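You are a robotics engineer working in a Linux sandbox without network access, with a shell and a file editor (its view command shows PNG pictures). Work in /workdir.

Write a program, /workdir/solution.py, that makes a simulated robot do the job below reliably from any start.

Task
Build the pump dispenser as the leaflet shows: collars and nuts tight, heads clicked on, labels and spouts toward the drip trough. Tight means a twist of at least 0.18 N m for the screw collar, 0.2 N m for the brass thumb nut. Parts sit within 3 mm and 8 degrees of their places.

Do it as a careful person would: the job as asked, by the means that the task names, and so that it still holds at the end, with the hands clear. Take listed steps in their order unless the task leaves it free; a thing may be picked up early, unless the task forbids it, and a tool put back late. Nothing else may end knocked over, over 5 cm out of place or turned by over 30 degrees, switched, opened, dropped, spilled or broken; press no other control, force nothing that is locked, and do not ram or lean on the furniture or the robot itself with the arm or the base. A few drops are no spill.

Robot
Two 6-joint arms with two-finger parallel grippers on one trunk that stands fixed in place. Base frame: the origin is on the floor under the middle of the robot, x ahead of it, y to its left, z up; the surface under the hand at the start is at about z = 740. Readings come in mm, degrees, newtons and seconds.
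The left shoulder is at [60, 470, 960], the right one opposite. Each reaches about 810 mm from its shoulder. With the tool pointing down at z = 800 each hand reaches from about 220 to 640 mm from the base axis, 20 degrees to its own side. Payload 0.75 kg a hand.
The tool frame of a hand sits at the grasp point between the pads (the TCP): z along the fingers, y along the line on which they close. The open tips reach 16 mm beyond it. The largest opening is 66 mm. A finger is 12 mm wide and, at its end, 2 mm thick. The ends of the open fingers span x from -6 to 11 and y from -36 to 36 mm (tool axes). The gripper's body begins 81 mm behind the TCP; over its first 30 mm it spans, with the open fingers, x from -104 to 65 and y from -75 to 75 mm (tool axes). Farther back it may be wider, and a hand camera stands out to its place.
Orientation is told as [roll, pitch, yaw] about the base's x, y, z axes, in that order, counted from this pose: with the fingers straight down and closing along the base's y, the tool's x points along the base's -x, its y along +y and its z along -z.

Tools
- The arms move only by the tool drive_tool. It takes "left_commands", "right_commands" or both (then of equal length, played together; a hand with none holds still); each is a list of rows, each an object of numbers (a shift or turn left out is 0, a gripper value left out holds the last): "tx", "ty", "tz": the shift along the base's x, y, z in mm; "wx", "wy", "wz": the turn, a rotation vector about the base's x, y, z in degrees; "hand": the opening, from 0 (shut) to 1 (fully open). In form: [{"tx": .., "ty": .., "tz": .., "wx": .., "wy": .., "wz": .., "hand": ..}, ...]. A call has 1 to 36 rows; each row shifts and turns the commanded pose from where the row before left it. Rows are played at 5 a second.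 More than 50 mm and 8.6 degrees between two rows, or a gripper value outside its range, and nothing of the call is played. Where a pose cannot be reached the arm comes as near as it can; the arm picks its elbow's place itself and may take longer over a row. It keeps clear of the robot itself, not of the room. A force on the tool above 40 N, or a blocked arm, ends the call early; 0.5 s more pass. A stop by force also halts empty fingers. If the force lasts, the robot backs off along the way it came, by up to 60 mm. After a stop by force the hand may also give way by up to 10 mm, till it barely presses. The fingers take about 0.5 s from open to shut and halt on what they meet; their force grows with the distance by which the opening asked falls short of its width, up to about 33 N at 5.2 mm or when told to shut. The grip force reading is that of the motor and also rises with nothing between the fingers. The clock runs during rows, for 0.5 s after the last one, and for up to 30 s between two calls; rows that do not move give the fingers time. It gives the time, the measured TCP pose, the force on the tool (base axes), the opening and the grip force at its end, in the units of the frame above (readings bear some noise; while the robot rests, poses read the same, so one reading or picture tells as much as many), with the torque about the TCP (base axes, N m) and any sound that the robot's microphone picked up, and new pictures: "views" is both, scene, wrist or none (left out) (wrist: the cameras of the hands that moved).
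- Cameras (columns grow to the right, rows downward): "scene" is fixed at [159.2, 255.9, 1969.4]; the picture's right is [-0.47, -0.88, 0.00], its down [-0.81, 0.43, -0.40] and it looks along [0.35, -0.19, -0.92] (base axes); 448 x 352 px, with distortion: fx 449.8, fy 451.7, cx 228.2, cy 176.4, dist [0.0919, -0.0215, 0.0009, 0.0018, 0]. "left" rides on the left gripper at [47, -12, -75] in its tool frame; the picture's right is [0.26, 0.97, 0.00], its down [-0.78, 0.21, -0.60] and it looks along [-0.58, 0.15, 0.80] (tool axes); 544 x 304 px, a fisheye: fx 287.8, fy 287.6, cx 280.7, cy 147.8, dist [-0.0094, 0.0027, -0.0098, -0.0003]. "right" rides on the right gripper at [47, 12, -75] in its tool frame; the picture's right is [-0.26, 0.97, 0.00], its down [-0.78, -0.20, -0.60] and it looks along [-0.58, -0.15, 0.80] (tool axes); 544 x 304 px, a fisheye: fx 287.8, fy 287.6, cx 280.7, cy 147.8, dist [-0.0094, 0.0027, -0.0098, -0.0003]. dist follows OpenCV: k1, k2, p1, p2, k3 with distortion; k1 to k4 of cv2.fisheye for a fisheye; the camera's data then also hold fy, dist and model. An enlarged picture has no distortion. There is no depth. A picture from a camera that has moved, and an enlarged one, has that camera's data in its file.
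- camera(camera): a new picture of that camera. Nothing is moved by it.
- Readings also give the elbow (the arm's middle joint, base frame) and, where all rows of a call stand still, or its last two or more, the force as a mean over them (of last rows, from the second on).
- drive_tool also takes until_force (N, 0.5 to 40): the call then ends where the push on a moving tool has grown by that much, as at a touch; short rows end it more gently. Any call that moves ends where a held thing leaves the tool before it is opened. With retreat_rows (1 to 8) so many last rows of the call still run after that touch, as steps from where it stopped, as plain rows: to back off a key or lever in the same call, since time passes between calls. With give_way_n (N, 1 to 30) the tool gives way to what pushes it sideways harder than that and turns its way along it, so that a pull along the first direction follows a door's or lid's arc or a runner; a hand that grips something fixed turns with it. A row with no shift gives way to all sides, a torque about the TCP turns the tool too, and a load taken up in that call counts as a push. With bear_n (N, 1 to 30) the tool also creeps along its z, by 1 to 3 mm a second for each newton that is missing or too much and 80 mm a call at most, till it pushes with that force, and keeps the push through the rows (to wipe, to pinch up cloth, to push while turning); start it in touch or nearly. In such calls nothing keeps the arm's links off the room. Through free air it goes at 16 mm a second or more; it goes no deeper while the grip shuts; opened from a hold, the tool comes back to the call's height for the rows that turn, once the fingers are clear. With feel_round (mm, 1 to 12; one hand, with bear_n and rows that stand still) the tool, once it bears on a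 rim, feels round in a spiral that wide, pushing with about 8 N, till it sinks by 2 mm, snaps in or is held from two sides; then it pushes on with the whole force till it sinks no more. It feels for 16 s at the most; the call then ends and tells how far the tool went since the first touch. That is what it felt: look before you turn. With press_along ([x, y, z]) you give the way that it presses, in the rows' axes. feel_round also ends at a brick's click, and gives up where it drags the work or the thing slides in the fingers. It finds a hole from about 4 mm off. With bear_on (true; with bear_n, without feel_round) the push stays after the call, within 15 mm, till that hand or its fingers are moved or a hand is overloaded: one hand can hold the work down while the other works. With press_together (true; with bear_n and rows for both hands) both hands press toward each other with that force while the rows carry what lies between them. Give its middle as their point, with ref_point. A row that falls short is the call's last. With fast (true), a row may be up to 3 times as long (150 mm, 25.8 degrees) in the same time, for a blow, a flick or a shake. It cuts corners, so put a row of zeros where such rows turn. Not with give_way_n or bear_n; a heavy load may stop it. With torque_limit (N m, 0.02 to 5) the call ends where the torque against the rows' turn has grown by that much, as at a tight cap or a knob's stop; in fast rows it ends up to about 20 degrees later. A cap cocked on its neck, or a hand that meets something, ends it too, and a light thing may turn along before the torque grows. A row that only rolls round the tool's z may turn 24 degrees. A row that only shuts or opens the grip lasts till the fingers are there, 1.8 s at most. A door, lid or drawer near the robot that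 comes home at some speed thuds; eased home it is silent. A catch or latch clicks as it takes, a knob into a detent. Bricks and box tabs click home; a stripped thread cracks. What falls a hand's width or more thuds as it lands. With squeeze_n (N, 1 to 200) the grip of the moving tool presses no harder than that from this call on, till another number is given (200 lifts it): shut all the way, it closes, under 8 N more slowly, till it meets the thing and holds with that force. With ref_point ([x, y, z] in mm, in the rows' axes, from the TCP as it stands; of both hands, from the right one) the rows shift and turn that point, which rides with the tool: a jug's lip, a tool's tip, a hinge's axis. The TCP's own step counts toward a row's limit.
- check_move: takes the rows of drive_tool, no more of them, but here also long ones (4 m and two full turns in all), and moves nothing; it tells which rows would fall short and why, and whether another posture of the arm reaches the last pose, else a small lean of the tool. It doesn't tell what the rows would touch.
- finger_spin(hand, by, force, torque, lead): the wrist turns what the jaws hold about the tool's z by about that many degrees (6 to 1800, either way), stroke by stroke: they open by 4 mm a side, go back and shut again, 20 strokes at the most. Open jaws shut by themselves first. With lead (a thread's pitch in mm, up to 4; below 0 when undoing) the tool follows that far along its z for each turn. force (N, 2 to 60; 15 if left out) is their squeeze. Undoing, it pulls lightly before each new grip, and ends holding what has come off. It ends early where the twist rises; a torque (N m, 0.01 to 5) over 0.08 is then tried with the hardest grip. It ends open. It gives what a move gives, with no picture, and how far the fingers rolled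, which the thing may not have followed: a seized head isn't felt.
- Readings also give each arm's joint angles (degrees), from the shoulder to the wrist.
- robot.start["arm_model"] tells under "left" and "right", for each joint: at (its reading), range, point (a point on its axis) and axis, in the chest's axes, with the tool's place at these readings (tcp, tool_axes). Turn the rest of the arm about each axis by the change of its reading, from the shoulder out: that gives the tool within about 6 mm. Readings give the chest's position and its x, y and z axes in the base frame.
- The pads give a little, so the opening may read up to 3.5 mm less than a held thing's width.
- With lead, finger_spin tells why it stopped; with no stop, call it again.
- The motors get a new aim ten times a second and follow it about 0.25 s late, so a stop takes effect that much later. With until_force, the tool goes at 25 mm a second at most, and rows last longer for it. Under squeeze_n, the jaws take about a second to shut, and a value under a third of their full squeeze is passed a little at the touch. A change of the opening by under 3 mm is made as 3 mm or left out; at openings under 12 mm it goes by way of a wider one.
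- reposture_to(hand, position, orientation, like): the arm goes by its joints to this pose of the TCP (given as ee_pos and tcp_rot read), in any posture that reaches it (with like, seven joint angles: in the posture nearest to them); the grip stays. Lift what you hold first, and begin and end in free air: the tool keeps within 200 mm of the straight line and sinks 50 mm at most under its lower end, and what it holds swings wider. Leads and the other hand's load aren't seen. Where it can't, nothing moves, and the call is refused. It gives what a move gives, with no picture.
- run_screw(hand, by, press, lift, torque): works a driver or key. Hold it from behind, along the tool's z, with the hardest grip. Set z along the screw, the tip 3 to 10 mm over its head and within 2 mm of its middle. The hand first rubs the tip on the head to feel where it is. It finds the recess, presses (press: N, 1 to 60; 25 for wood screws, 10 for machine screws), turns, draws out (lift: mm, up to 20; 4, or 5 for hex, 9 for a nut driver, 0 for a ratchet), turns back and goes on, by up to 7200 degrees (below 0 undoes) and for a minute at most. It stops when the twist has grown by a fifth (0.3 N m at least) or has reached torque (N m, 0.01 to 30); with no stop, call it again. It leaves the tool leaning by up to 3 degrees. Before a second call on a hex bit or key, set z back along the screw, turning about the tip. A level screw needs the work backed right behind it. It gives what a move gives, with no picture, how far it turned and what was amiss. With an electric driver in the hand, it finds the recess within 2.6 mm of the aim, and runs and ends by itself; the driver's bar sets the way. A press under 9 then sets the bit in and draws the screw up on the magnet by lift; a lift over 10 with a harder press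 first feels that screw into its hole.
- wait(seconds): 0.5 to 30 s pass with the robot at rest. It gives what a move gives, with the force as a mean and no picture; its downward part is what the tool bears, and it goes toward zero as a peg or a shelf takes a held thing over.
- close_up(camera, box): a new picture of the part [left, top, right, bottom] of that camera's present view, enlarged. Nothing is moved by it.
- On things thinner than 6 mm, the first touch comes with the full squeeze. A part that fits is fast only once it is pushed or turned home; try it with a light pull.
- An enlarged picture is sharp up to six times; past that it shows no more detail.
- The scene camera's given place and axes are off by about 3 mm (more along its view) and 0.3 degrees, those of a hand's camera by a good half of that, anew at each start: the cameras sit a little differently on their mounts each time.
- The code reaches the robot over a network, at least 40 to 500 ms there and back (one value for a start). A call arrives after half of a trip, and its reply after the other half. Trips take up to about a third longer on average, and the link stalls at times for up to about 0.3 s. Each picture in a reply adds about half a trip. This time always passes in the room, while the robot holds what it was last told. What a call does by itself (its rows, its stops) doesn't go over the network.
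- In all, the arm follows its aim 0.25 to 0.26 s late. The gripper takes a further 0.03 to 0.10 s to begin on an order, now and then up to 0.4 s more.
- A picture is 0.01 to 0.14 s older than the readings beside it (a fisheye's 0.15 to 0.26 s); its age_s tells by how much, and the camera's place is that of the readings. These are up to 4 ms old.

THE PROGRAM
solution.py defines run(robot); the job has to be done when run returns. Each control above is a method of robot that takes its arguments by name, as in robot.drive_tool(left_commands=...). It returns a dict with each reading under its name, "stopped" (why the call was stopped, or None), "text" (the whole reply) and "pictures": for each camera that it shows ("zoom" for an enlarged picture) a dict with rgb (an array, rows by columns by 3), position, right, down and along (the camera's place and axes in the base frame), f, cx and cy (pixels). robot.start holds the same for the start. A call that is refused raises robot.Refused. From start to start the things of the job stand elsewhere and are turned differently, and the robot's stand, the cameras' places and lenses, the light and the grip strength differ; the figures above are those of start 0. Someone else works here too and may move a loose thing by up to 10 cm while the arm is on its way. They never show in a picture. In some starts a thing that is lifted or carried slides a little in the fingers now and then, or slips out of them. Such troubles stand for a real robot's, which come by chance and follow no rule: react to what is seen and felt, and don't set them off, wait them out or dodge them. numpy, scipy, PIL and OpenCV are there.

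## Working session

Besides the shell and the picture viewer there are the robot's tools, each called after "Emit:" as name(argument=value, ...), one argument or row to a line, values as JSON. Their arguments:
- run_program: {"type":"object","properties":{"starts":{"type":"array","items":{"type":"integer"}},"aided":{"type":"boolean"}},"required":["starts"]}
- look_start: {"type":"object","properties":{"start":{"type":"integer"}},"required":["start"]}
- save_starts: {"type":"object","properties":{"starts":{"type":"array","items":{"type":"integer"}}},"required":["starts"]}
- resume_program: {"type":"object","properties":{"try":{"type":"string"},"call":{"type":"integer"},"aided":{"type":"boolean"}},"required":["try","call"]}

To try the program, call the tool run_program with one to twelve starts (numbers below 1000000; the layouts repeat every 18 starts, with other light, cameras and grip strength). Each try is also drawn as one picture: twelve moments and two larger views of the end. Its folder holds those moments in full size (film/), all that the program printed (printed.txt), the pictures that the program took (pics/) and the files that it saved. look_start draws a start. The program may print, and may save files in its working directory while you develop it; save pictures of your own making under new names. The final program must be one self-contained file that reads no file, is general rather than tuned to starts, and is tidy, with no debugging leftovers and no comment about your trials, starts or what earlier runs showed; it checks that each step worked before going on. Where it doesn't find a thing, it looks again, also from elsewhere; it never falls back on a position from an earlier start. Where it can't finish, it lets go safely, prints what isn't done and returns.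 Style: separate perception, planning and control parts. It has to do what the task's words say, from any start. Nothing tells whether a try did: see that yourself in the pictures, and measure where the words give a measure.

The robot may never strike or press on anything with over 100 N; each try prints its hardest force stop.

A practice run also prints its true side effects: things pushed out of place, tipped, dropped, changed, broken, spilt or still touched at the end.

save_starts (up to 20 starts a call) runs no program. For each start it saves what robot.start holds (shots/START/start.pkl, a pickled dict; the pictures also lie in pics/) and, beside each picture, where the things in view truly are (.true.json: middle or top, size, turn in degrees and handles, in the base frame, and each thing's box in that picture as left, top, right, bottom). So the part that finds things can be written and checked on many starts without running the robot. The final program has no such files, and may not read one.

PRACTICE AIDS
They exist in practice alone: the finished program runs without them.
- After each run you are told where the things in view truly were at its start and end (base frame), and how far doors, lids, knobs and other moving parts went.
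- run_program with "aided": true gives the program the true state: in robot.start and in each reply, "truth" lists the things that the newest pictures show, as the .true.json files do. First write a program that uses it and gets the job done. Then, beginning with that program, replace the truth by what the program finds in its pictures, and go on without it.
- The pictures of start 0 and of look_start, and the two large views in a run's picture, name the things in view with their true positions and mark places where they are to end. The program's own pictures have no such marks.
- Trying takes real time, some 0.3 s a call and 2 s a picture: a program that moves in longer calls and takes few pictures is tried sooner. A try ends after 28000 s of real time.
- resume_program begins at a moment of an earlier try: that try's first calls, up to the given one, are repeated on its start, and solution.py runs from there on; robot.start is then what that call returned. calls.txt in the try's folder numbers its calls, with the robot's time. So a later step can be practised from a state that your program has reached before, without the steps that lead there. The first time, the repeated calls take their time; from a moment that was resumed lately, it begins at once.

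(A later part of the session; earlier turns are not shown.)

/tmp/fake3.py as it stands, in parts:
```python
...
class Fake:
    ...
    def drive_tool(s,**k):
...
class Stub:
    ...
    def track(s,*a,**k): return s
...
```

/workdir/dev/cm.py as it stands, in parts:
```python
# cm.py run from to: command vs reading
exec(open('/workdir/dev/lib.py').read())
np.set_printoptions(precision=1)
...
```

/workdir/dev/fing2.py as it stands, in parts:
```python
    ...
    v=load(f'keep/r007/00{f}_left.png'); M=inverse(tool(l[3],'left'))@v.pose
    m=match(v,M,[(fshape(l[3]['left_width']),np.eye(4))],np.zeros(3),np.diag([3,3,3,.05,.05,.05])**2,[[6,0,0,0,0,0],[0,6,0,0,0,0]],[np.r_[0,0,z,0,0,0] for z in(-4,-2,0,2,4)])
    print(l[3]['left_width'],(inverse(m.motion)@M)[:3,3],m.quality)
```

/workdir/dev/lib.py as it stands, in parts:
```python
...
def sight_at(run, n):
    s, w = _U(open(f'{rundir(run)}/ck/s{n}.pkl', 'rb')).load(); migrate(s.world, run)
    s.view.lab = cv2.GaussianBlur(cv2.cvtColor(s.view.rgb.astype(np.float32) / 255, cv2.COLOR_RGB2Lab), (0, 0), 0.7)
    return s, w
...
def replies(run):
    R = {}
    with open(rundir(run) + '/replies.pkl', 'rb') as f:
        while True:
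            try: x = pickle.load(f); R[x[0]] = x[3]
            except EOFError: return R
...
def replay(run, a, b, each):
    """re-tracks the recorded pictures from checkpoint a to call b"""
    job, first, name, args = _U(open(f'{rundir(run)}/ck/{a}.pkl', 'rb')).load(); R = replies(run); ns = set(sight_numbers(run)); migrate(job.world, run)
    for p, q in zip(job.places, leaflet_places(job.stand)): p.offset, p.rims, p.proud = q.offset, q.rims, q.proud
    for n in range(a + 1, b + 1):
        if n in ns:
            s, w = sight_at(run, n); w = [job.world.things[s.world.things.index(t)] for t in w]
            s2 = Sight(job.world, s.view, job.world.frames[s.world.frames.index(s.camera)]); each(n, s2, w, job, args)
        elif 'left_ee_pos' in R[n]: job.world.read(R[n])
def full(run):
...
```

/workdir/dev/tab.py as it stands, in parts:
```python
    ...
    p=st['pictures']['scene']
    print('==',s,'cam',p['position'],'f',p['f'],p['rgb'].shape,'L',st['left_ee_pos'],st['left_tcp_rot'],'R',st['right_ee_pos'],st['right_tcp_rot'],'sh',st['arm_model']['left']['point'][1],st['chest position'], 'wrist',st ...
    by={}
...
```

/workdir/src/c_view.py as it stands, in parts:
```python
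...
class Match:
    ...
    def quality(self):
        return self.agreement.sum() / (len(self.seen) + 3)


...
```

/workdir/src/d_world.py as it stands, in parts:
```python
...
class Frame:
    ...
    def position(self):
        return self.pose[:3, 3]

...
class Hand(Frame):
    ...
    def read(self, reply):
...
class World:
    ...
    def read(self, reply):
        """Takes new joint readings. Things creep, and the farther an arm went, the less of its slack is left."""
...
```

View /workdir/view/a.png

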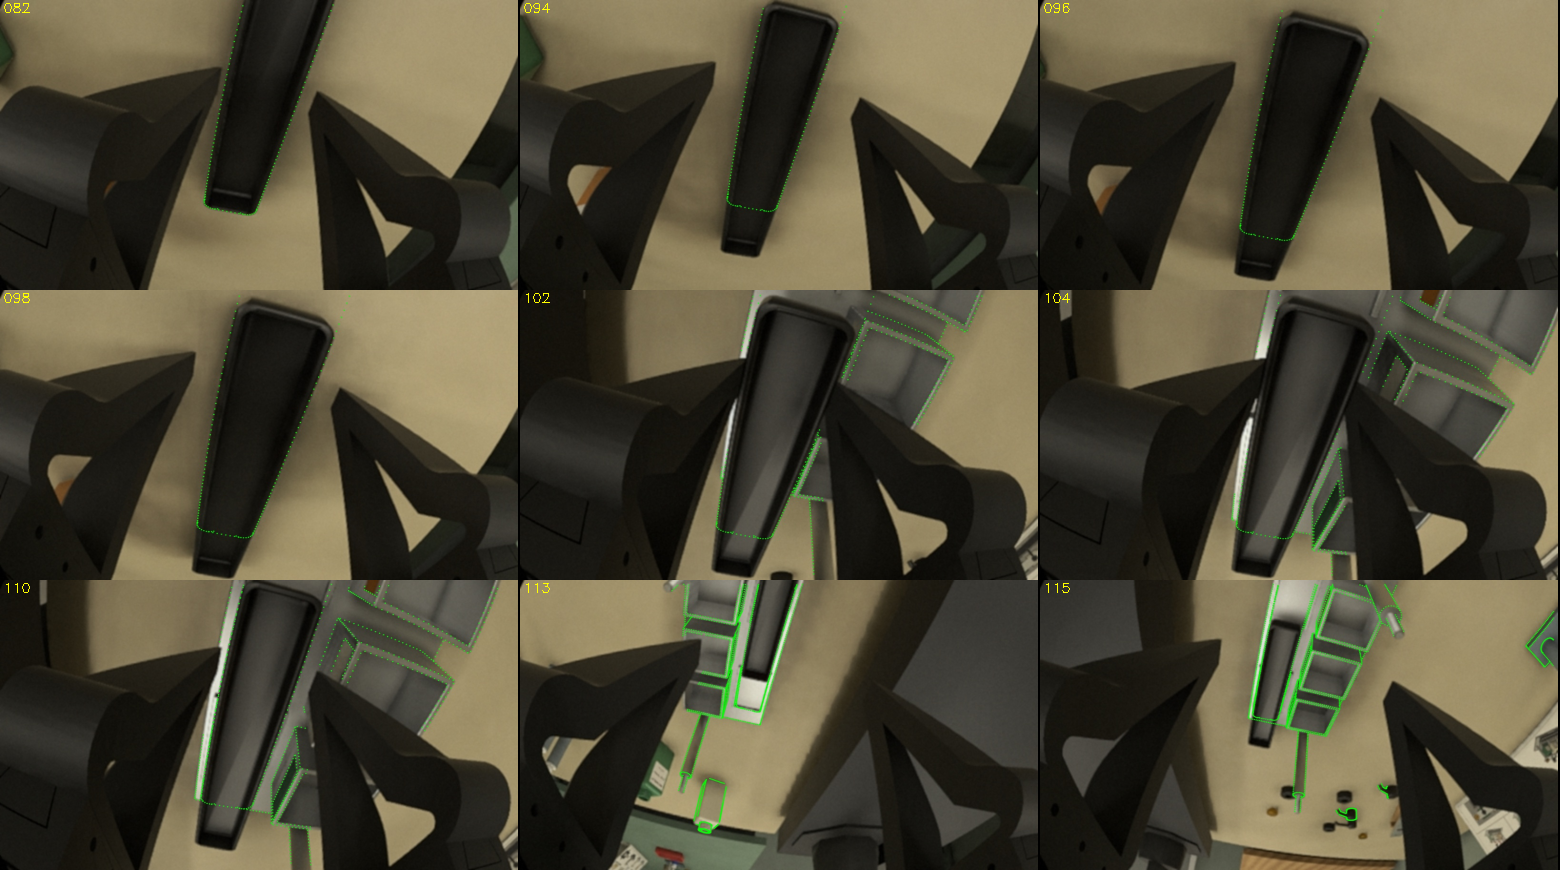

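```bash
cd /workdir && sed -n 85,261p src/c_view.py
```

```text
    def __len__(self):
        return len(self.points)

    @property
    def breadth(self):
        """How far the pixels spread in their narrowest direction."""
        return np.linalg.svd(self.pixels - self.pixels.mean(0), compute_uv=False)[1] / np.sqrt(len(self))

    def only(self, chosen):
        return Outline(*(values[chosen] for values in vars(self).values()))


def in_sight(eye, points, screens):
    """Which points none of the (shape, pose) screens hides from the eye."""
    distance = np.linalg.norm(points - eye, axis=1)
    rays, free = unit(points - eye), np.ones(len(points), bool)
    for shape, pose in screens:
        middle = apply(pose, shape.middle) - eye
        near = free & (middle @ middle - (rays @ middle) ** 2 < shape.radius ** 2)
        if near.any():
            depth = shape.depth(apply(inverse(pose), eye), rays[near] @ pose[:3, :3])
            free[near] = depth > distance[near] - 0.3
    return free


def outline(view, camera, bodies, screens=()):
    """Projects the edges of (shape, pose) bodies, leaving out what bodies or screens cover."""
    eye, to_camera, columns = camera[:3, 3], inverse(camera), []
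    for number, (shape, pose) in enumerate(bodies):
        local_eye = apply(inverse(pose), eye)
        points, across = shape.edges(local_eye)
        polarity = np.zeros(len(points))
        if shape.dark:
            for side in (-1, 1):
                rays = unit(points + side * 0.8 * across - local_eye)
                polarity -= side * np.isfinite(shape.depth(local_eye, rays))
        pixels, ahead, beside = (view.project(apply(to_camera @ pose, points + step))
                                 for step in (0, 0.3 * shape.tangents, 0.3 * across))
        normals = unit((ahead - pixels)[:, ::-1] * (1, -1))
        normals *= np.sign(np.sum(normals * (beside - pixels), axis=1, keepdims=True))
        index = np.flatnonzero(view.shows(pixels) & ((polarity != 0) | (not shape.dark)))
        columns.append((apply(pose, points[index]), pixels[index], normals[index], polarity[index],
                        np.full(len(index), number), index))
    seen = Outline(*(np.concatenate(column) for column in zip(*columns)))
    return seen.only(in_sight(eye, seen.points, [*bodies, *screens]))


def find_edges(view, seen, reach):
    """For each outline point: the offset to the best edge along its normal, and its clarity."""
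    steps = np.arange(-np.ceil(reach) - 2, np.ceil(reach) + 3)
    line = seen.pixels[:, None] + steps[None, :, None] * seen.normals[:, None]
    along = seen.normals[:, None, ::-1] * (1, -1)
    profile = sum(view.sample(line + side * along) for side in (-1.5, 0, 1.5)) / 3
    slope = (profile[:, 2:] - profile[:, :-2]) / 2
    polarity = seen.polarity[:, None]
    strength = np.where(polarity == 0, np.linalg.norm(slope, axis=2), polarity * slope[..., 0] / 1.5)
    before, peak, after = strength[:, :-2], strength[:, 1:-1], strength[:, 2:]
    offsets = steps[2:-2] + 0.5 * (before - after) / np.minimum(before - 2 * peak + after, -1e-6)
    clarity = np.where((peak >= before) & (peak > after), np.clip((peak - 0.5) / (np.abs(peak) + 0.7), 0, 1), 0)
    best = np.argmax(clarity * np.exp(-(steps[2:-2] / reach) ** 2), axis=1)
    rows = np.arange(len(seen))
    return np.clip(offsets[rows, best], -reach - 1, reach + 1), clarity[rows, best]


@dataclass
class Match:
    """How bodies have to move to lie on a picture's edges."""
    motion: np.ndarray
    pivot: np.ndarray
    information: np.ndarray     # inverse covariance of the twist about the pivot
    pull: np.ndarray            # information times the twist that the edges alone ask for
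    seen: Outline
    agreement: np.ndarray       # 0 to 1 for each point

    @property
    def quality(self):
        return self.agreement.sum() / (len(self.seen) + 3)


def edge_slopes(view, camera, seen, pivot):
    """By how many pixels each edge point moves along its normal for each unit of twist."""
    to_camera = inverse(camera)
    slopes = np.column_stack([
        np.sum((view.project(apply(to_camera, seen.points + 0.1 * axis)) - seen.pixels) * seen.normals, 1) * 10
        for axis in np.eye(3)])
    return np.c_[slopes, np.radians(np.cross(seen.points - pivot, slopes))]


def refine(view, camera, bodies, pivot, covariance, screens=(), twist=None, reaches=(6, 4, 3, 2, 2)):
    """Moves the bodies onto the nearest edges; the covariance tells how far they may be off."""
    prior = np.linalg.inv(covariance)
    twist = np.zeros(6) if twist is None else np.array(twist, float)
    for reach in reaches:
        motion = twist_about(pivot, twist)
        seen = outline(view, camera, [(shape, motion @ pose) for shape, pose in bodies], screens)
        if len(seen) < 6:
            return Match(motion, pivot, np.zeros((6, 6)), np.zeros(6), seen, np.zeros(len(seen)))
        offsets, clarity = find_edges(view, seen, reach)
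        slopes = edge_slopes(view, camera, seen, pivot + twist[:3])
        step = np.zeros(6)
        for scale in (0.8, 0.5, 0.35):
            weights = clarity / (1 + ((offsets - slopes @ step) / (scale * reach)) ** 2) ** 2
            information = slopes.T @ (weights[:, None] * slopes)
            step = np.linalg.solve(information + prior, slopes.T @ (weights * offsets) - prior @ twist)
        twist += step
    agreement = np.minimum(2 * clarity, 1) * np.exp(-((offsets - slopes @ step) / 1.2) ** 2)
    return Match(twist_about(pivot, twist), pivot, information, (information + prior) @ twist, seen, agreement)


DIRECTIONS = 12


def edge_maps(view):
    """How clearly each pixel lies near an edge of each direction: any edge, then dark to bright."""
    if view.maps is None:
        du, dv = (cv2.Sobel(view.lab, cv2.CV_32F, *order, scale=1 / 8) for order in ((1, 0), (0, 1)))
        uu, vv, uv = (du * du).sum(2), (dv * dv).sum(2), (du * dv).sum(2)
        strength = np.sqrt(np.hypot(uu - vv, 2 * uv))
        crest = strength / (cv2.dilate(strength, np.ones((5, 5))) + 1e-3)
        clarity = np.clip((strength - 0.5) / (strength + 0.7), 0, 1) * crest
        angle, light_angle = 0.5 * np.arctan2(2 * uv, uu - vv), np.arctan2(dv[..., 0], du[..., 0])
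        light = np.hypot(du[..., 0], dv[..., 0])
        light = light / (light + 3) * crest
        steps = (np.arange(2 * DIRECTIONS) * np.pi / DIRECTIONS).astype(np.float32)
        layers = [clarity * np.square(np.square(np.square(np.cos(angle - a)))) for a in steps[:DIRECTIONS]]
        layers += [light * np.square(np.square(np.maximum(np.cos(light_angle - a), 0))) for a in steps]
        view.maps = np.stack([np.pad(np.where(view.hidden, np.float32(0.1),
                                              cv2.blur(cv2.dilate(layer, np.ones((3, 3))), (3, 3))),
                                     1, constant_values=0.1) for layer in layers])
    return view.maps


def search(view, camera, bodies, pivot, spans, variants=(np.zeros(6),), screens=(), keep=3):
    """Tries each variant twist with all shares (-1 to 1) of the two span twists; gives the best."""
    maps, to_camera, found = edge_maps(view), inverse(camera), []
    for variant in variants:
        motion = twist_about(pivot, variant)
        seen = outline(view, camera, [(shape, motion @ pose) for shape, pose in bodies], screens)
        if len(seen) < 8:
            continue
        seen = seen.only(np.unique(np.linspace(0, len(seen) - 1, 350).astype(int)))
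        flows = [10 * (view.project(apply(to_camera @ twist_about(pivot, span / 10), seen.points)) - seen.pixels)
                 for span in spans]
        counts = [int(np.clip(np.median(np.linalg.norm(flow, axis=1)) / 2, 1, 35)) for flow in flows]
        a, b = np.meshgrid(*(np.linspace(-1, 1, 2 * count + 1, dtype=np.float32) for count in counts))
        u, v = (np.clip(seen.pixels[:, i] + 1.5 + a[..., None] * flows[0][:, i] + b[..., None] * flows[1][:, i],
                        0, view.size[i] + 1).astype(int) for i in (0, 1))
        facing = seen.normals * np.where(seen.polarity < 0, -1, 1)[:, None]
        layer = np.round(np.arctan2(facing[:, 1], facing[:, 0]) * DIRECTIONS / np.pi).astype(int)
        layer = np.where(seen.polarity == 0, layer % DIRECTIONS, DIRECTIONS + layer % (2 * DIRECTIONS))
        score = maps[layer, v, u].sum(2) / np.float32(len(seen) + 5)
        for i, j in np.argwhere((score >= cv2.dilate(score, np.ones((5, 5)))) & (score > 0.8 * score.max())):
            found.append((score[i, j], variant + a[i, j] * spans[0] + b[i, j] * spans[1]))
    return [twist for _, twist in sorted(found, key=lambda item: -item[0])[:keep]]


def match(view, camera, bodies, pivot, covariance, spans, variants=(np.zeros(6),), screens=(), keep=3):
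    """A wide search, then the best of the refined candidates."""
    twists = search(view, camera, bodies, pivot, np.array(spans, float), variants, screens, keep)
    return max((refine(view, camera, bodies, pivot, covariance, screens, twist) for twist in twists or [None]),
               key=lambda result: result.quality)


def fit(view, camera, bodies, screens, seen, pivot, covariance):
    """Matches bodies, searching as widely as the covariance of their twist calls for."""
    root = np.linalg.cholesky(covariance)
    _, spread, directions = np.linalg.svd(edge_slopes(view, camera, seen, pivot) @ root, full_matrices=False)
    spread, directions = spread / np.sqrt(len(seen)), directions @ root.T
    if spread[0] < 1.2:
        return refine(view, camera, bodies, pivot, covariance, screens, reaches=(4, 3, 2))
    counts = np.minimum(np.round(spread[2:4] * 0.8), (4, 2)).astype(int)
    shares = itertools.product(*(2.5 * np.arange(-count, count + 1) / (count + 0.5) for count in counts))
    variants = [np.array(share) @ directions[2:4] for share in shares]
    part = view.crop(seen.pixels, 6 * spread[0] + 12)
    return match(part, camera, bodies, pivot, covariance, 3 * directions[:2], variants, screens, 2 + counts[1])
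```

```bash
cd /workdir && dev/ev 037_start72 0 9999 140 | grep -v "label\|SETDOWN" | sed -n '5,200p' | grep -v "tube\|FINISH" | head -60
```

```text
  43    88 RECOVER ck ['condi']
  48    96   find condi 0.75 [314. 393. 762.] -56 90
  48    96 PICK left troug [407.  41. 740.] cost 0.5 tilt 0
  63   130 DRAG left [575.2  54.2 740. ] 5 [-163.5  147.2    0. ] tilt 32 y -1
  71   154   stand [414.  199.7 739.9] 6 -15
  71   154 PICK left troug [395. 511. 740.] cost 5.3 tilt 0
  82   175 INSERT troug ck
 106   223 DONE troug [-0.6  1.7 -0.4 -1.1 -0.2  0. ]
 108   228 PICK left shamp [496. 410. 740.] cost 0.5 tilt 0
 117   244 INSERT shamp ck
 133   272 DONE shamp [-1.3  0.3  1.4  0.1  0.4 -0.5]
 133   272 PICK left condi [314. 392. 762.] cost 11.3 tilt 90
 149   305 PICK left condi [322. 442. 762.] cost 2.1 tilt 52
 169   343 PICK left condi [345. 481. 740.] cost 0.3 tilt 0
 178   359 INSERT condi ck
 179   362   > drive_tool {'fast': True} heard: thud | stopped in row 8 (left hand): the held thing left the tool; the commanded pose is now
 179   362 SETBACK the conditioner flask slipped out of the fingers
 179   362 RECOVER ck ['condi']
 184   370   recall condi False 0.48
 184   370   find condi 0.72 [357. 469. 740.] 77 0
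 188   380 PICK left condi [357. 469. 740.] cost 0.3 tilt 0
 199   398 INSERT condi ck
 215   426 DONE condi [ 0.3 -0.2  1.6  0.1 -0.2 -0.3]
 217   431 PICK left body [592. 296. 740.] cost 0.4 tilt 0
 226   448 INSERT body ck
 247   483 DONE body [-1.7  0.   1.5 -0.4  0.7  0.1]
 328   640 PICK right colla [ 435. -205.  740.] cost 0.4 tilt 0
 345   676 PICK right colla [ 330. -157.  740.] cost 1.0 tilt 12
 360   706 PICK right colla [ 399. -145.  740.] cost 1.0 tilt 12
 375   738 PICK left colla [316.  79. 740.] cost 1.4 tilt 0
 386   765 INSERT colla ck
 432   858 DONE colla [-0.  -0.8 -0.4  1.7  0.1  0. ]
 432   858 PICK left colla [332.   8. 740.] cost 1.4 tilt 0
 443   880 INSERT colla ck
 513  1030 DONE colla [ 0.1 -0.1 -0.6  1.5 -0.1 -0. ]
 513  1030 PICK left colla [398.  22. 740.] cost 1.9 tilt 0
 524  1051 INSERT colla ck
 600  1210 RECOVER ck ['colla']
 602  1215   recall colla False 0.17
 602  1215   find colla 0.69 [552. 104. 756.] -118 90
 603  1215   find colla False [552. 104. 756.] -118 90
 603  1215 SETBACK the screw collar does not sit right
 603  1215 PICK left colla [552. 104. 756.] cost 14.3 tilt 114
 606  1224 SETBACK the screw collar is not where it was
 606  1224 RECOVER ck ['colla']
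 609  1232   find colla 0.66 [553. 104. 756.] -116 90
 610  1232   find colla False [553. 104. 756.] -116 90
 610  1232 PICK left colla [553. 104. 756.] cost 14.1 tilt 114
 613  1241 SETBACK the screw collar is not where it was
 613  1241 RECOVER ck ['colla']
 616  1248   find colla 0.68 [553. 104. 756.] -118 90
 617  1248   find colla False [553. 104. 756.] -118 90
 617  1248 PICK left colla [553. 104. 756.] cost 14.1 tilt 114
 620  1258 SETBACK the screw collar is not where it was
 620  1258 RECOVER ck ['colla']
 623  1265   find colla False [553. 104. 756.] -93 90
 639  1270   find colla False [553. 104. 756.] -83 90
 641  1285   find colla 0.68 [ 811. -690.  756.] 136 90
 644  1293   find colla False [ 811. -690.  756.] 136 90
 645  1293   find stand 0.73 [416. 200. 740.] 6 0
```

```bash
cd /workdir && dev/lg 037_start72 524 601 150 | grep -v " miss " | sed 's/ | .*//' | cut -c1-130
```

```text
 524  1051   move l 22 err [-0.7  0.1 -2.7  0.   0.3  0.1]  
 524  1051 INSERT colla ck
 525  1055   move l 190 err [-0.6 -0.7 -3.6 -0.1  0.2 -0. ]  
 526  1055   look 0.7s  colla 0.71 d0.7/1.1 stand 0.75 d1.1/0.2 body 0.72 d0.9/0.4
 527  1058   move l 7 touch err [-1.   2.1  0.7  0.1  0.2  0.1] [-4.9, 3.7, -0.1] tw 0.12
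 528  1058   look 0.4s  colla 0.69 d0.1/0.4 stand 0.76 d0.6/0.1 body 0.72 d0.8/0.2
 529  1061   move l 3 err [ 0.3  0.5  2.7 -0.2 -0.2  0. ]  
 530  1061   look 0.4s  colla 0.68 d0.0/0.2 stand 0.77 d0.3/0.1 body 0.72 d0.4/0.2
 531  1064   move l 12 touch err [-0.1 -0.1  2.4 -0.  -0.3 -0.1] [0.8, -0.4, 3.0] tw -0.06
 532  1066   move l 4 touch err [ 0.4  0.6  1.5 -0.3 -0.1  0.2] [1.1, -1.3, 2.6] tw -0.01
 533  1066   look 0.4s  colla 0.66 d0.0/0.1 stand 0.77 d0.3/0.1 body 0.65 d0.3/0.2
 534  1069   move l 12 touch err [-0.5  0.3  2.  -0.2 -0.2  0.1] [-1.0, 2.2, 1.7] tw 0.02
 535  1071   move l 10 touch err [ 0.5 -0.6  2.6 -0.1 -0.2  0.1] [1.1, 0.2, 2.3] tw 0.07
 536  1071   look 0.7s  colla 0.69 d0.0/0.3 stand 0.83 d0.3/0.1 body 0.55 d0.4/0.2
 537  1074   move l 1 err [ 0.2 -0.3  2.1 -0.2 -0.2 -0. ]  
 538  1074   look 0.5s  colla 0.66 d0.0/0.3 stand 0.81 d0.1/0.0 body 0.60 d0.3/0.1
 539  1078   move l 10 touch err [ 1.2 -1.1  4.4 -0.4 -0.3  0.1] [3.1, -2.0, 7.5] tw -0.08
 539  1078 FINISH colla ck [ 0.3 -0.3 10.3]
 540  1079   opening 0 9 31.3 10.3
 541  1084   move l 5 touch err [-0.5 -0.2 -1.3  0.2 -0.2 -0.1] [8.9, -7.3, -0.8] tw 0.12
 542  1085   move l 0 touch err [ 0.3 -0.2 -0.   0.  -0.1 -0.1] [3.9, -3.1, -0.5] tw -0.07
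 543  1087   opening 39 39.2 0.1
 544  1092   move l 5 err [ 1.3 -1.3  2.2 -0.3 -0.3  0.2]  
 545  1092   look 0.8s  colla 0.38 d0.7/0.1 body 0.65 d0.8/0.1 stand 0.83 d0.5/0.1
 546  1095   move l 5 err [-1.2  0.8 -1.1  0.   0.2 -0.1]  
 547  1097   opening 0 9 31.3 6.7
 548  1102   move l 4 touch err [ 0.8 -0.1 -0.5  0.1  0.   0.2] [-6.9, 4.9, 0.3] tw 0.16
 549  1104   move l 0 touch err [ 0.4 -0.2 -0.1 -0.  -0.1 -0.2] [0.4, 0.1, -0.2] tw -0.01
 550  1106   opening 39 38.9 0.0
 551  1111   move l 2 err [-1.4  0.9 -1.6  0.3  0.4 -0.4]  
 552  1111   look 0.8s  colla 0.48 d1.2/0.2 body 0.71 d1.3/0.2 stand 0.82 d0.8/0.2
 553  1114   opening 0 9 32.0 6.7
 554  1118   move l 2 touch err [ 0.1  1.  -0.5  0.2 -0.3  0.2] [8.0, -7.0, 0.5] tw 0.14
 555  1120   move l 0 touch err [-0.1  0.2  0.1  0.1  0.  -0. ] [0.4, 0.6, -0.3] tw 0.01
 556  1121   opening 39 38.9 0.0
 557  1125   move l 4 err [ 1.7 -0.9  1.2 -0.2 -0.4  0.4]  
 558  1125   look 0.7s  colla 0.46 d1.6/0.3 body 0.63 d1.2/0.4 stand 0.83 d0.7/0.2
 559  1128   move l 4 err [-1.9  0.6  0.8  0.3  0.2 -0.1]  
 560  1130   opening 0 200 31.0 24.2
 561  1132   move l 2 touch err [-0.3  0.9  0.8  0.1  0.1  0.1] [-4.9, 4.9, 4.4] tw 0.16
 562  1134   move l 0 touch err [-0.1  0.9  0.8  0.1 -0.   0.4] [-3.4, 3.1, 2.7] tw 0.14
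 563  1136   move l 0 touch err [ 0.   1.1  0.6 -0.   0.1  0.2] [-4.4, 4.0, 1.2] tw 0.11
 564  1138   move l 1 touch err [ 0.5  0.9  0.5 -0.   0.  -0.2] [2.6, -0.6, 4.0] tw 0.09
 565  1140   move l 0 touch err [ 0.6  1.2  0.4  0.  -0.   0.3] [-2.0, 2.7, 3.7] tw 0.12
 566  1143   move l 0 touch err [ 0.8  0.9  0.4  0.  -0.   0. ] [-6.4, 5.7, 1.2] tw 0.14
 567  1145   move l 0 touch err [ 0.9  0.7  0.4 -0.  -0.1  0.1] [4.1, -3.2, 1.7] tw 0.11
 568  1147   move l 0 touch err [ 0.6  0.7  0.5  0.  -0.   0.1] [-1.7, 1.6, 1.2] tw 0.14
 569  1149   move l 0 touch err [ 0.6  0.5  0.5  0.  -0.1  0.1] [5.0, -4.4, 2.4] tw 0.15
 570  1151   move l 0 touch err [ 0.5  0.5  0.7  0.  -0.1 -0.2] [-1.3, 0.1, 1.6] tw 0.14
 571  1153   move l 1 touch err [0.1 0.7 0.7 0.1 0.1 0.1] [-3.7, 3.4, 1.9] tw 0.12
 572  1156   move l 0 touch err [ 0.1  0.5  0.5  0.2 -0.1  0.3] [3.4, -2.2, 6.3] tw 0.10
 573  1158   move l 0 touch err [ 0.4  0.5  0.5  0.  -0.  -0.1] [-3.5, 2.4, 2.4] tw 0.13
 574  1160   move l 0 touch err [ 0.   0.9  0.6  0.3 -0.1  0. ] [-2.3, 1.9, 2.4] tw 0.16
 575  1162   move l 1 touch err [ 0.7  0.7  0.8  0.1 -0.1  0. ] [0.6, -1.9, 4.0] tw 0.13
 576  1164   move l 1 touch err [-0.   0.2  0.2  0.1 -0.2 -0.1] [-3.3, 3.3, 2.3] tw 0.12
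 577  1166   move l 0 touch err [ 0.3  0.3  0.3 -0.1  0.   0.1] [-5.8, 4.6, 0.3] tw 0.07
 578  1168   move l 0 touch err [ 0.2  0.2  0.3  0.  -0.  -0. ] [0.2, 0.0, 1.4] tw 0.09
 579  1171   move l 0 touch err [ 0.2  0.1  0.1  0.  -0.1 -0.1] [-4.9, 3.1, 1.6] tw 0.15
 580  1173   move l 0 touch err [ 0.2  0.   0.1  0.  -0.1  0.2] [4.2, -5.4, 0.6] tw 0.12
 581  1175   move l 1 touch err [-0.4  0.1  0.2 -0.  -0.2  0. ] [0.3, -1.9, -0.4] tw 0.13
 582  1176   move l 0 touch err [-0.2 -0.1 -0.   0.   0.  -0. ] [5.4, -5.1, 0.6] tw 0.05
 583  1178   opening 39 38.9 0.0
 584  1183   move l 2 err [0.5 2.1 0.4 0.1 0.1 0. ]  
 585  1183   look 0.8s  colla 0.57 d0.8/6.7 body 0.57 d0.7/0.1 stand 0.87 d0.6/0.2
 586  1186   move l 3 err [-0.5  0.  -1.2  0.1 -0.2 -0.1]  
 587  1187   opening 0 200 31.3 24.1
 588  1190   move l 1 touch err [ 0.4  0.5 -1.2 -0.1  0.1  0.2] [-6.9, 5.2, -0.3] tw 0.09
 589  1192   move l 0 touch err [ 0.6  0.2 -1.2  0.  -0.2 -0.1] [7.7, -6.1, -2.4] tw 0.12
 590  1194   move l 1 touch err [ 0.7  1.2 -1.2 -0.1  0.1  0.5] [3.9, -3.6, -3.6] tw 0.39
 591  1196   move l 1 touch err [ 1.   1.9 -0.7  0.2  0.   0.7] [-5.0, 4.3, -3.7] tw 0.35
 592  1198   move l 0 touch err [ 1.2  1.5 -0.6  0.1 -0.   0.8] [-2.6, 3.2, -1.2] tw 0.39
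 593  1200   move l 0 touch err [ 1.   1.2 -0.6 -0.   0.1  1.5] [-3.9, 3.2, -4.0] tw 0.58
 594  1201   move l 0 touch err [ 0.  -0.   0.  -0.   0.1 -0.1] [1.6, -0.4, -1.9] tw 0.09
 595  1202   opening 39 38.5 0.0
 596  1205   move l 24 err [-1.4  1.  -2.5  0.3  0.5  0. ]  
 597  1205   look 0.7s  colla 0.27 d0.4/0.2 stand 0.69 d0.8/0.2
 598  1209   move l 128 err [-0.2 -0.6  0.3 -0.3 -0.1  0.1]  
 599  1210   move l 1 err [-0.5 -0.1  0.   0.1  0.2 -0. ]  
 600  1210   look 0.6s  colla 0.17 d0.9/0.1 stand 0.79 d0.9/0.1
 600  1210 RECOVER ck ['colla']
 601  1215   move l 333 err [-1.5 -0.4  1.2  0.1 -0.2 -0.4]  
```

```bash
cd /workdir && rm -f view/a.png; dev/ov 037_start72 3 520 545 552 558 585 597 600; cat > /tmp/t.py <<'EOF'
exec(open('/workdir/dev/lib.py').read())
R=replies('037_start72')
for n in range(584,600):
    r=R[n]
    if 'left_ee_pos' in r: print(n,r['left_ee_pos'],r['left_tcp_rot'],r['left_ft_force'],r['left_width'],r.get('heard'))
for n in (538,545,552,558,585,597):
    s,w=sight_at('037_start72',n); W=s.world; a=w[0].position.copy(); s.track(*w); print(n,a,w[0].position,W.hands['left'].position,[ (t.kind.name[:4],round(q,2)) for t,q in s.quality.items()])
EOF
python /tmp/t.py
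```

```text
584 [439.3, 139.4, 867.8] [2.0, -0.6, 120.0] [-4.4, 3.3, 0.3] 38.9 None
586 [438.0, 137.5, 865.5] [1.7, -0.4, 119.8] [1.0, -1.0, 1.3] 38.9 None
587 [437.5, 138.1, 865.6] [1.6, -0.6, 119.7] [-4.0, 5.2, 0.7] 31.3 None
588 [438.9, 138.0, 865.4] [2.0, 0.1, 105.2] [-6.9, 5.2, -0.3] 31.3 None
589 [439.2, 137.7, 865.4] [1.7, 0.5, 89.9] [7.7, -6.1, -2.4] 31.3 None
590 [439.3, 138.7, 865.4] [1.6, 1.1, 75.4] [3.9, -3.6, -3.6] 31.3 None
591 [439.6, 139.4, 865.9] [1.6, 1.0, 69.9] [-5.0, 4.3, -3.7] 31.0 None
592 [439.8, 139.0, 866.0] [1.4, 1.3, 64.5] [-2.6, 3.2, -1.2] 30.6 None
593 [439.6, 138.7, 866.1] [1.3, 1.5, 59.8] [-3.9, 3.2, -4.0] 30.6 None
594 [439.6, 138.7, 866.1] [1.3, 1.6, 59.7] [1.6, -0.4, -1.9] 30.6 None
595 [439.0, 138.4, 866.3] [1.4, 1.7, 59.8] [0.8, -0.1, -1.2] 38.5 None
596 [437.6, 139.4, 890.4] [1.9, 1.8, 59.7] [1.2, -0.3, -4.4] 38.5 None
598 [357.8, 140.7, 989.8] [-0.9, -9.1, 9.8] [5.6, -7.1, 1.2] 38.5 None
599 [357.5, 141.2, 989.5] [-0.5, -8.9, 9.7] [-3.8, 5.5, -2.8] 65.5 None
538 [443.74 136.61 865.15] [443.82 136.56 865.15] [445.07 134.49 886.3 ] [('stan', np.float64(0.81)), ('drip', np.float64(0.8)), ('tube', np.float64(0.73)), ('body', np.float64(0.6)), ('dip ', np.float64(0.73)), ('dip ', np.float64(0.72)), ('scre', np.float64(0.69)), ('scre', np.float64(0.66))]
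545 [443.59 136.63 852.65] [443.5  136.26 852.7 ] [444.8  135.68 877.21] [('stan', np.float64(0.83)), ('drip', np.float64(0.82)), ('tube', np.float64(0.68)), ('body', np.float64(0.65)), ('dip ', np.float64(0.67)), ('dip ', np.float64(0.31)), ('scre', np.float64(0.73)), ('scre', np.float64(0.38))]
552 [443.56 136.19 850.04] [443.35 136.62 849.98] [442.73 137.37 870.84] [('stan', np.float64(0.82)), ('drip', np.float64(0.83)), ('tube', np.float64(0.82)), ('body', np.float64(0.71)), ('dip ', np.float64(0.63)), ('dip ', np.float64(0.63)), ('scre', np.float64(0.73)), ('scre', np.float64(0.48))]
558 [443.21 136.99 848.04] [443.15 136.1  847.99] [445.19 137.12 871.46] [('stan', np.float64(0.83)), ('drip', np.float64(0.86)), ('tube', np.float64(0.76)), ('body', np.float64(0.63)), ('dip ', np.float64(0.67)), ('dip ', np.float64(0.58)), ('scre', np.float64(0.71)), ('scre', np.float64(0.46))]
585 [442.93 136.13 845.37] [443.37 136.43 845.17] [443.76 138.68 868.2 ] [('stan', np.float64(0.87)), ('drip', np.float64(0.86)), ('tube', np.float64(0.83)), ('body', np.float64(0.57)), ('dip ', np.float64(0.6)), ('dip ', np.float64(0.64)), ('scre', np.float64(0.76)), ('scre', np.float64(0.57))]
597 [443.45 136.77 844.91] [443.44 137.49 845.01] [441.79 138.79 890.79] [('stan', np.float64(0.69)), ('drip', np.float64(0.82)), ('tube', np.float64(0.86)), ('body', np.float64(0.49)), ('dip ', np.float64(0.66)), ('dip ', np.float64(0.14)), ('scre', np.float64(0.12)), ('scre', np.float64(0.27))]
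```

View /workdir/view/a.png

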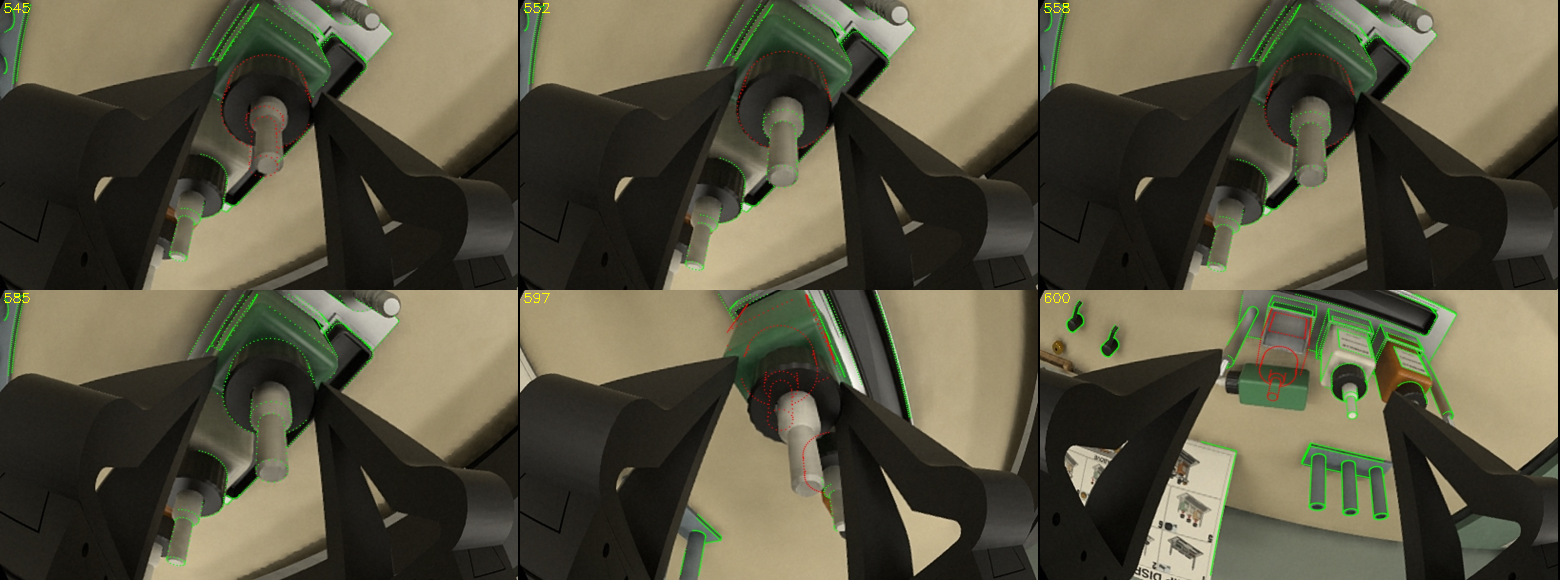

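```bash
cd /workdir && rm -f view/a.png; cat > /tmp/t.py <<'EOF'
exec(open('/workdir/dev/lib.py').read())
ims=[]
for n in (585,597):
    s,w=sight_at('037_start72',n); im=s.view.rgb[20:240,190:400,::-1].astype(np.float32)/255
    ims.append(cv2.resize((im**0.5*255).astype(np.uint8),None,fx=3.5,fy=3.5,interpolation=cv2.INTER_CUBIC))
cv2.imwrite('view/a.png',np.hstack(ims))
EOF
python /tmp/t.py
```

```text
(no output)
```

View /workdir/view/a.png

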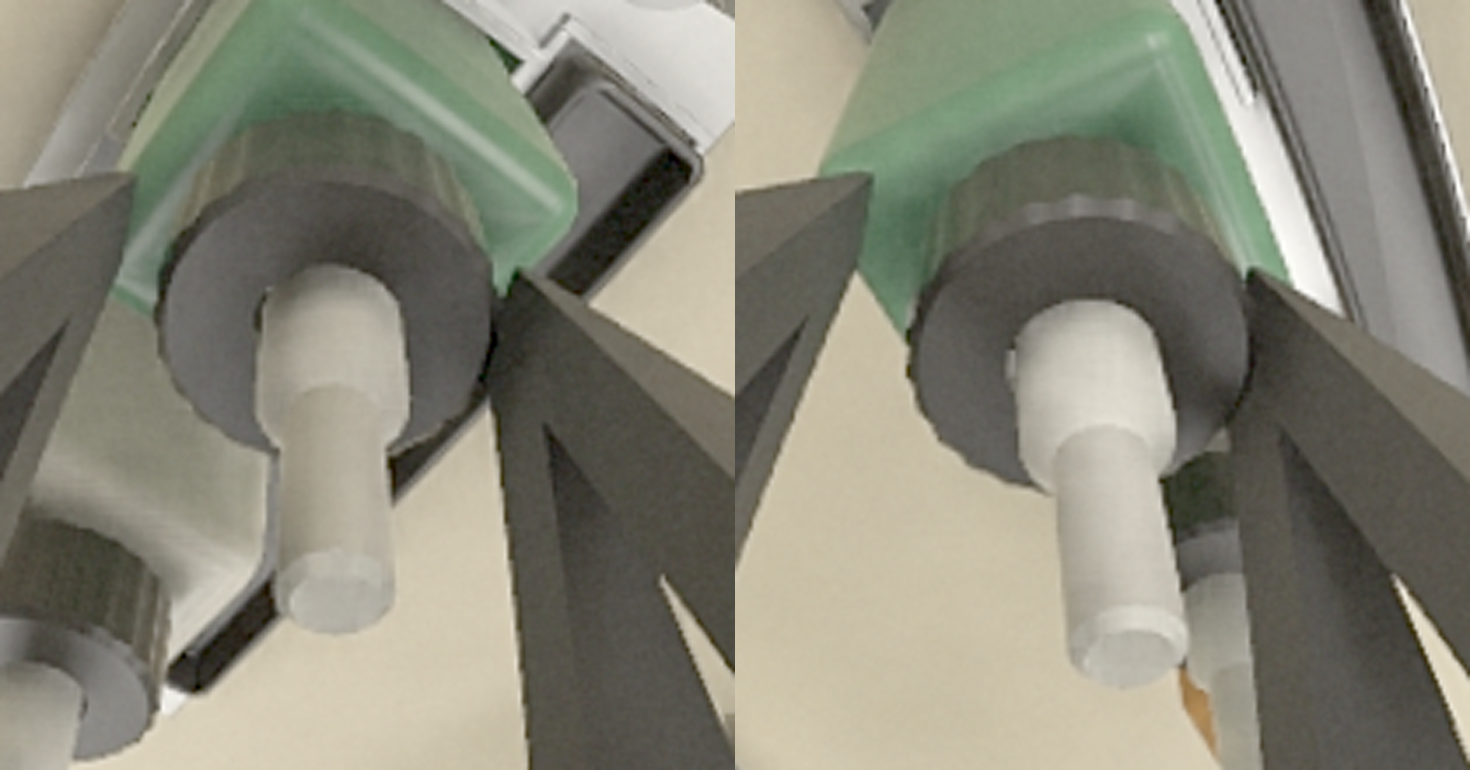

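```bash
cd /workdir && cat > solution.py <<'EOF'
import numpy as np, cv2
def run(robot):
    def show(tag, r):
        t=[x for x in r.get('truth',[]) if 'body wash' in x['name']]
        print(tag, r['left_ee_pos'], r['left_ft_force'], r['left_torque'], r['left_width'], [(x['centre'],x['tilt']) for x in t])
    def go(tag,*rows):
        r=robot.drive_tool(left_commands=list(rows)+[{}],views='wrist'); show(tag,r)
    go('open39',dict(hand=39/66))
    go('up',*[dict(tz=8)]*3)
    go('down',*[dict(tz=-8)]*3)
    go('open48',dict(hand=48/66))
    go('up',*[dict(tz=8)]*3)
    go('down',*[dict(tz=-8)]*3)
    go('twist',*[dict(wz=-8)]*4)
    go('up',*[dict(tz=8)]*3)
EOF
```

```text
(no output)
```

Emit:
resume_program(
  try="037_start72",
  call=594,
  aided=true,
)

```text
start 72: the program ran to its end; ended at 1217 s after 8 calls; force stops 0; side effects: none; picture: runs/038_start72/film.png
truly, at the start (base frame, mm): dispenser stand middle [573.0, 53.0, 812.0], turned -85.0 degrees; drip trough middle [405.0, 40.0, 749.0], turned -104.0 degrees; shampoo flask middle [511.0, 243.0, 793.0], turned -111.0 degrees; dip tube middle [670.0, 391.0, 821.0], turned -85.0 degrees; conditioner flask middle [437.0, 247.0, 793.0], turned -67.0 degrees; dip tube middle [674.0, 331.0, 821.0], turned -85.0 degrees; body wash flask middle [589.0, 296.0, 793.0], turned -93.0 degrees; dip tube middle [679.0, 271.0, 821.0], turned -85.0 degrees; locking bar middle [641.0, -311.0, 762.0], turned -94.0 degrees; screw collar middle [396.0, -146.0, 748.0], turned -64.0 degrees; pump head middle [541.0, -118.0, 751.0], turned -113.0 degrees; screw collar middle [433.0, -206.0, 748.0], turned -99.0 degrees; pump head middle [510.0, -194.0, 751.0], turned -115.0 degrees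; screw collar middle [327.0, -158.0, 748.0], turned -59.0 degrees; pump head middle [423.0, -276.0, 751.0], turned -108.0 degrees; brass thumb nut middle [358.0, -360.0, 747.0], turned -124.0 degrees
truly, at the end (base frame, mm): dispenser stand middle [411.0, 198.0, 812.0], turned -84.0 degrees; drip trough middle [378.0, 194.0, 759.0], turned -84.0 degrees; shampoo flask middle [425.0, 266.0, 803.0], turned -84.0 degrees; dip tube middle [425.0, 267.0, 829.0], turned 38.0 degrees; conditioner flask middle [432.0, 201.0, 803.0], turned -85.0 degrees; dip tube middle [432.0, 201.0, 829.0], turned -122.0 degrees; body wash flask middle [440.0, 135.0, 803.0], turned -84.0 degrees; dip tube middle [439.0, 135.0, 829.0], turned 156.0 degrees; locking bar middle [641.0, -311.0, 762.0], turned -94.0 degrees; screw collar middle [440.0, 135.0, 853.0], turned -166.0 degrees; pump head middle [541.0, -118.0, 751.0], turned -113.0 degrees; screw collar middle [432.0, 201.0, 853.0], turned -14.0 degrees; pump head middle [510.0, -194.0, 751.0], turned -115.0 degrees; pump head middle [423.0, -276.0, 751.0], turned -108.0 degrees; brass thumb nut middle [358.0, -360.0, 747.0], turned -124.0 degrees; brass thumb nut middle [588.0, -265.0, 747.0], turned -88.0 degrees
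open39 [439.2, 138.5, 866.3] [0.3, -0.1, -2.0] [-0.04, -0.11, 0.03] 38.5 [([438.0, 136.0, 804.0], 2)]
up [436.8, 140.4, 880.4] [0.4, -1.2, -4.4] [-0.05, -0.09, -0.03] 38.5 [([437.0, 137.0, 820.0], 4)]
down [440.8, 137.7, 872.0] [1.4, -1.3, 1.4] [0.05, 0.11, -0.05] 38.5 [([438.0, 136.0, 809.0], 1)]
open48 [440.7, 138.1, 871.3] [2.2, -1.0, 0.7] [0.05, 0.07, -0.03] 47.5 [([437.0, 137.0, 810.0], 4)]
up [436.6, 141.3, 879.1] [1.5, -1.3, -4.9] [-0.12, -0.07, -0.04] 47.5 [([435.0, 139.0, 819.0], 7)]
down [441.3, 137.4, 873.6] [0.2, 0.0, 2.4] [0.02, 0.09, -0.02] 47.5 [([437.0, 137.0, 812.0], 3)]
twist [438.0, 139.0, 870.4] [-5.7, 5.2, -0.3] [-0.01, -0.08, 0.12] 47.5 [([440.0, 135.0, 803.0], 0)]
up [437.6, 139.5, 883.0] [-1.0, 0.6, -3.6] [-0.01, -0.12, 0.06] 47.5 [([440.0, 135.0, 803.0], 0)]
```

```bash
cd /workdir && cat > solution.py <<'EOF'
import numpy as np, cv2
def run(robot):
    def show(tag, r):
        t=[x for x in r.get('truth',[]) if 'body wash' in x['name']]
        print(tag, r['left_ee_pos'], r['left_ft_force'], r['left_torque'], r['left_width'], [(x['centre'],x['tilt']) for x in t])
    def go(tag,*rows):
        r=robot.drive_tool(left_commands=list(rows)+[{}],views='wrist'); show(tag,r)
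    go('open39',dict(hand=39/66))
    go('up',*[dict(tz=6)]*3)
    for i in range(6): go('twist',dict(wz=-8))
    go('up',*[dict(tz=5)]*3)
EOF
dev/lg 037_start38 520 565 170 | grep -v " miss " | head -50
```

```text
 520   908   look 0.3s  | lea97
 520   908   find bar False [ 637. -202.  758.] 13 0
 521   912   move r 131 err [ 1.3  0.4  1.5  0.1 -0.2 -0.1]  
 522   912   look 0.2s  | lea98 hea91 hea93 hea94
 522   912   find bar False [ 637. -202.  758.] 13 0
 523   916   move r 240 err [-1.7  0.6  0.9 -0.2  0.3 -0.1]  
 524   916   look 0.2s  | 
 524   916   find bar False [ 638. -202.  758.] 13 0
 525   920   move r 193 err [ 1.5  0.2  1.8  0.  -0.3  0. ]  
 526   920   look 0.2s  | lea96
 526   920   find bar False [ 638. -202.  758.] 13 0
 527   924   move r 120 err [-0.5  0.3  1.6  0.1  0.   0. ]  
 528   930   move l 796 err [ 3.4 -1.8 -2.  -0.1 -0.1  0.4]  
 529   930   look 0.2s  | lea97 hea86 hea80 hea86
 529   930   find bar False [ 638. -202.  758.] 13 0
 530   935   move l 413 err [-1.  -0.5  1.5  0.2 -0.1 -0.3]  
 531   935   look 0.3s  | rac77 lea97 hea83 hea83 hea85
 531   935   find bar False [ 638. -202.  758.] 13 0
 532   939   move l 364 err [-2.   0.2  1.1  0.3 -0.2  0.4]  
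 533   943   move r 341 err [-1.6 -2.  -2.  -0.1  0.3  0.1]  
 534   943   look 0.2s  | lea98
 534   943   find bar False [ 638. -202.  758.] 13 0
 535   947   move r 362 err [ 1.6 -0.9  1.3 -0.1  0.   0.2]  
 536   947   look 0.1s  | 
 536   947   find bar False [ 638. -202.  758.] 13 0
 537   951   move l 378 err [ 1.   1.3 -3.  -0.1  0.4 -0.2]  
 538   951   look 0.6s  | sta73 rac73 bod84 con60 lea97 tub61 col77 col84
 538   951   find bar False [ 638. -202.  758.] 13 0
 539   956   move l 379 err [-0.5  0.3  0.3  0.2 -0.2  0.1]  
 540   960   move r 332 err [-0.   0.6  0.5  0.2  0.2 -0.5]  
 541   960   look 0.0s  | 
 541   960   find bar False [ 638. -202.  758.] 13 0
 542   963   move r 154 err [ 0.4 -0.7 -2.9 -0.2 -0.2  0.3]  
 543   963   look 0.0s  | 
 543   963   find bar False [ 638. -202.  758.] 13 0
 544   966   move r 91 err [-0.5 -0.7 -1.  -0.1  0.2 -0. ]  
 545   966   look 0.0s  | 
 545   966   find bar False [ 638. -202.  758.] 13 0
 546   969   move r 265 err [ 0.4 -0.2  1.   0.  -0.4 -0.2]  
 547   973   move l 414 err [-0.3 -0.1  0.7  0.   0.1  0. ]  
 548   973   look 0.4s  | lea97
 548   973   find bar False [ 638. -201.  758.] 13 0
 549   977   move l 413 err [ 0.7 -0.9 -0.6 -0.  -0.1 -0. ]  
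 550   980   move r 273 err [ 0.4  0.5 -1.6 -0.5  0.5 -0.1]  
 551   980   look 0.5s  | sta73 tro88 rac65 sha88 bod93 con59 hea89 hea92
 551   980   find bar False [ 638. -201.  758.] 13 0
 552   985   move r 272 err [-0.2  1.4  1.5 -0.2 -0.4  0. ]  
 553   988   move l 374 err [ 0.7 -0.5 -3.4  0.4  0.3  0. ]  
 554   988   look 0.8s  | sta64 tro72 rac70 sha83 bod82 con76 lea91 tub72 col82 col86 hea78 hea80 hea81
 554   988   find bar False [ 638. -201.  758.] 13 0
```

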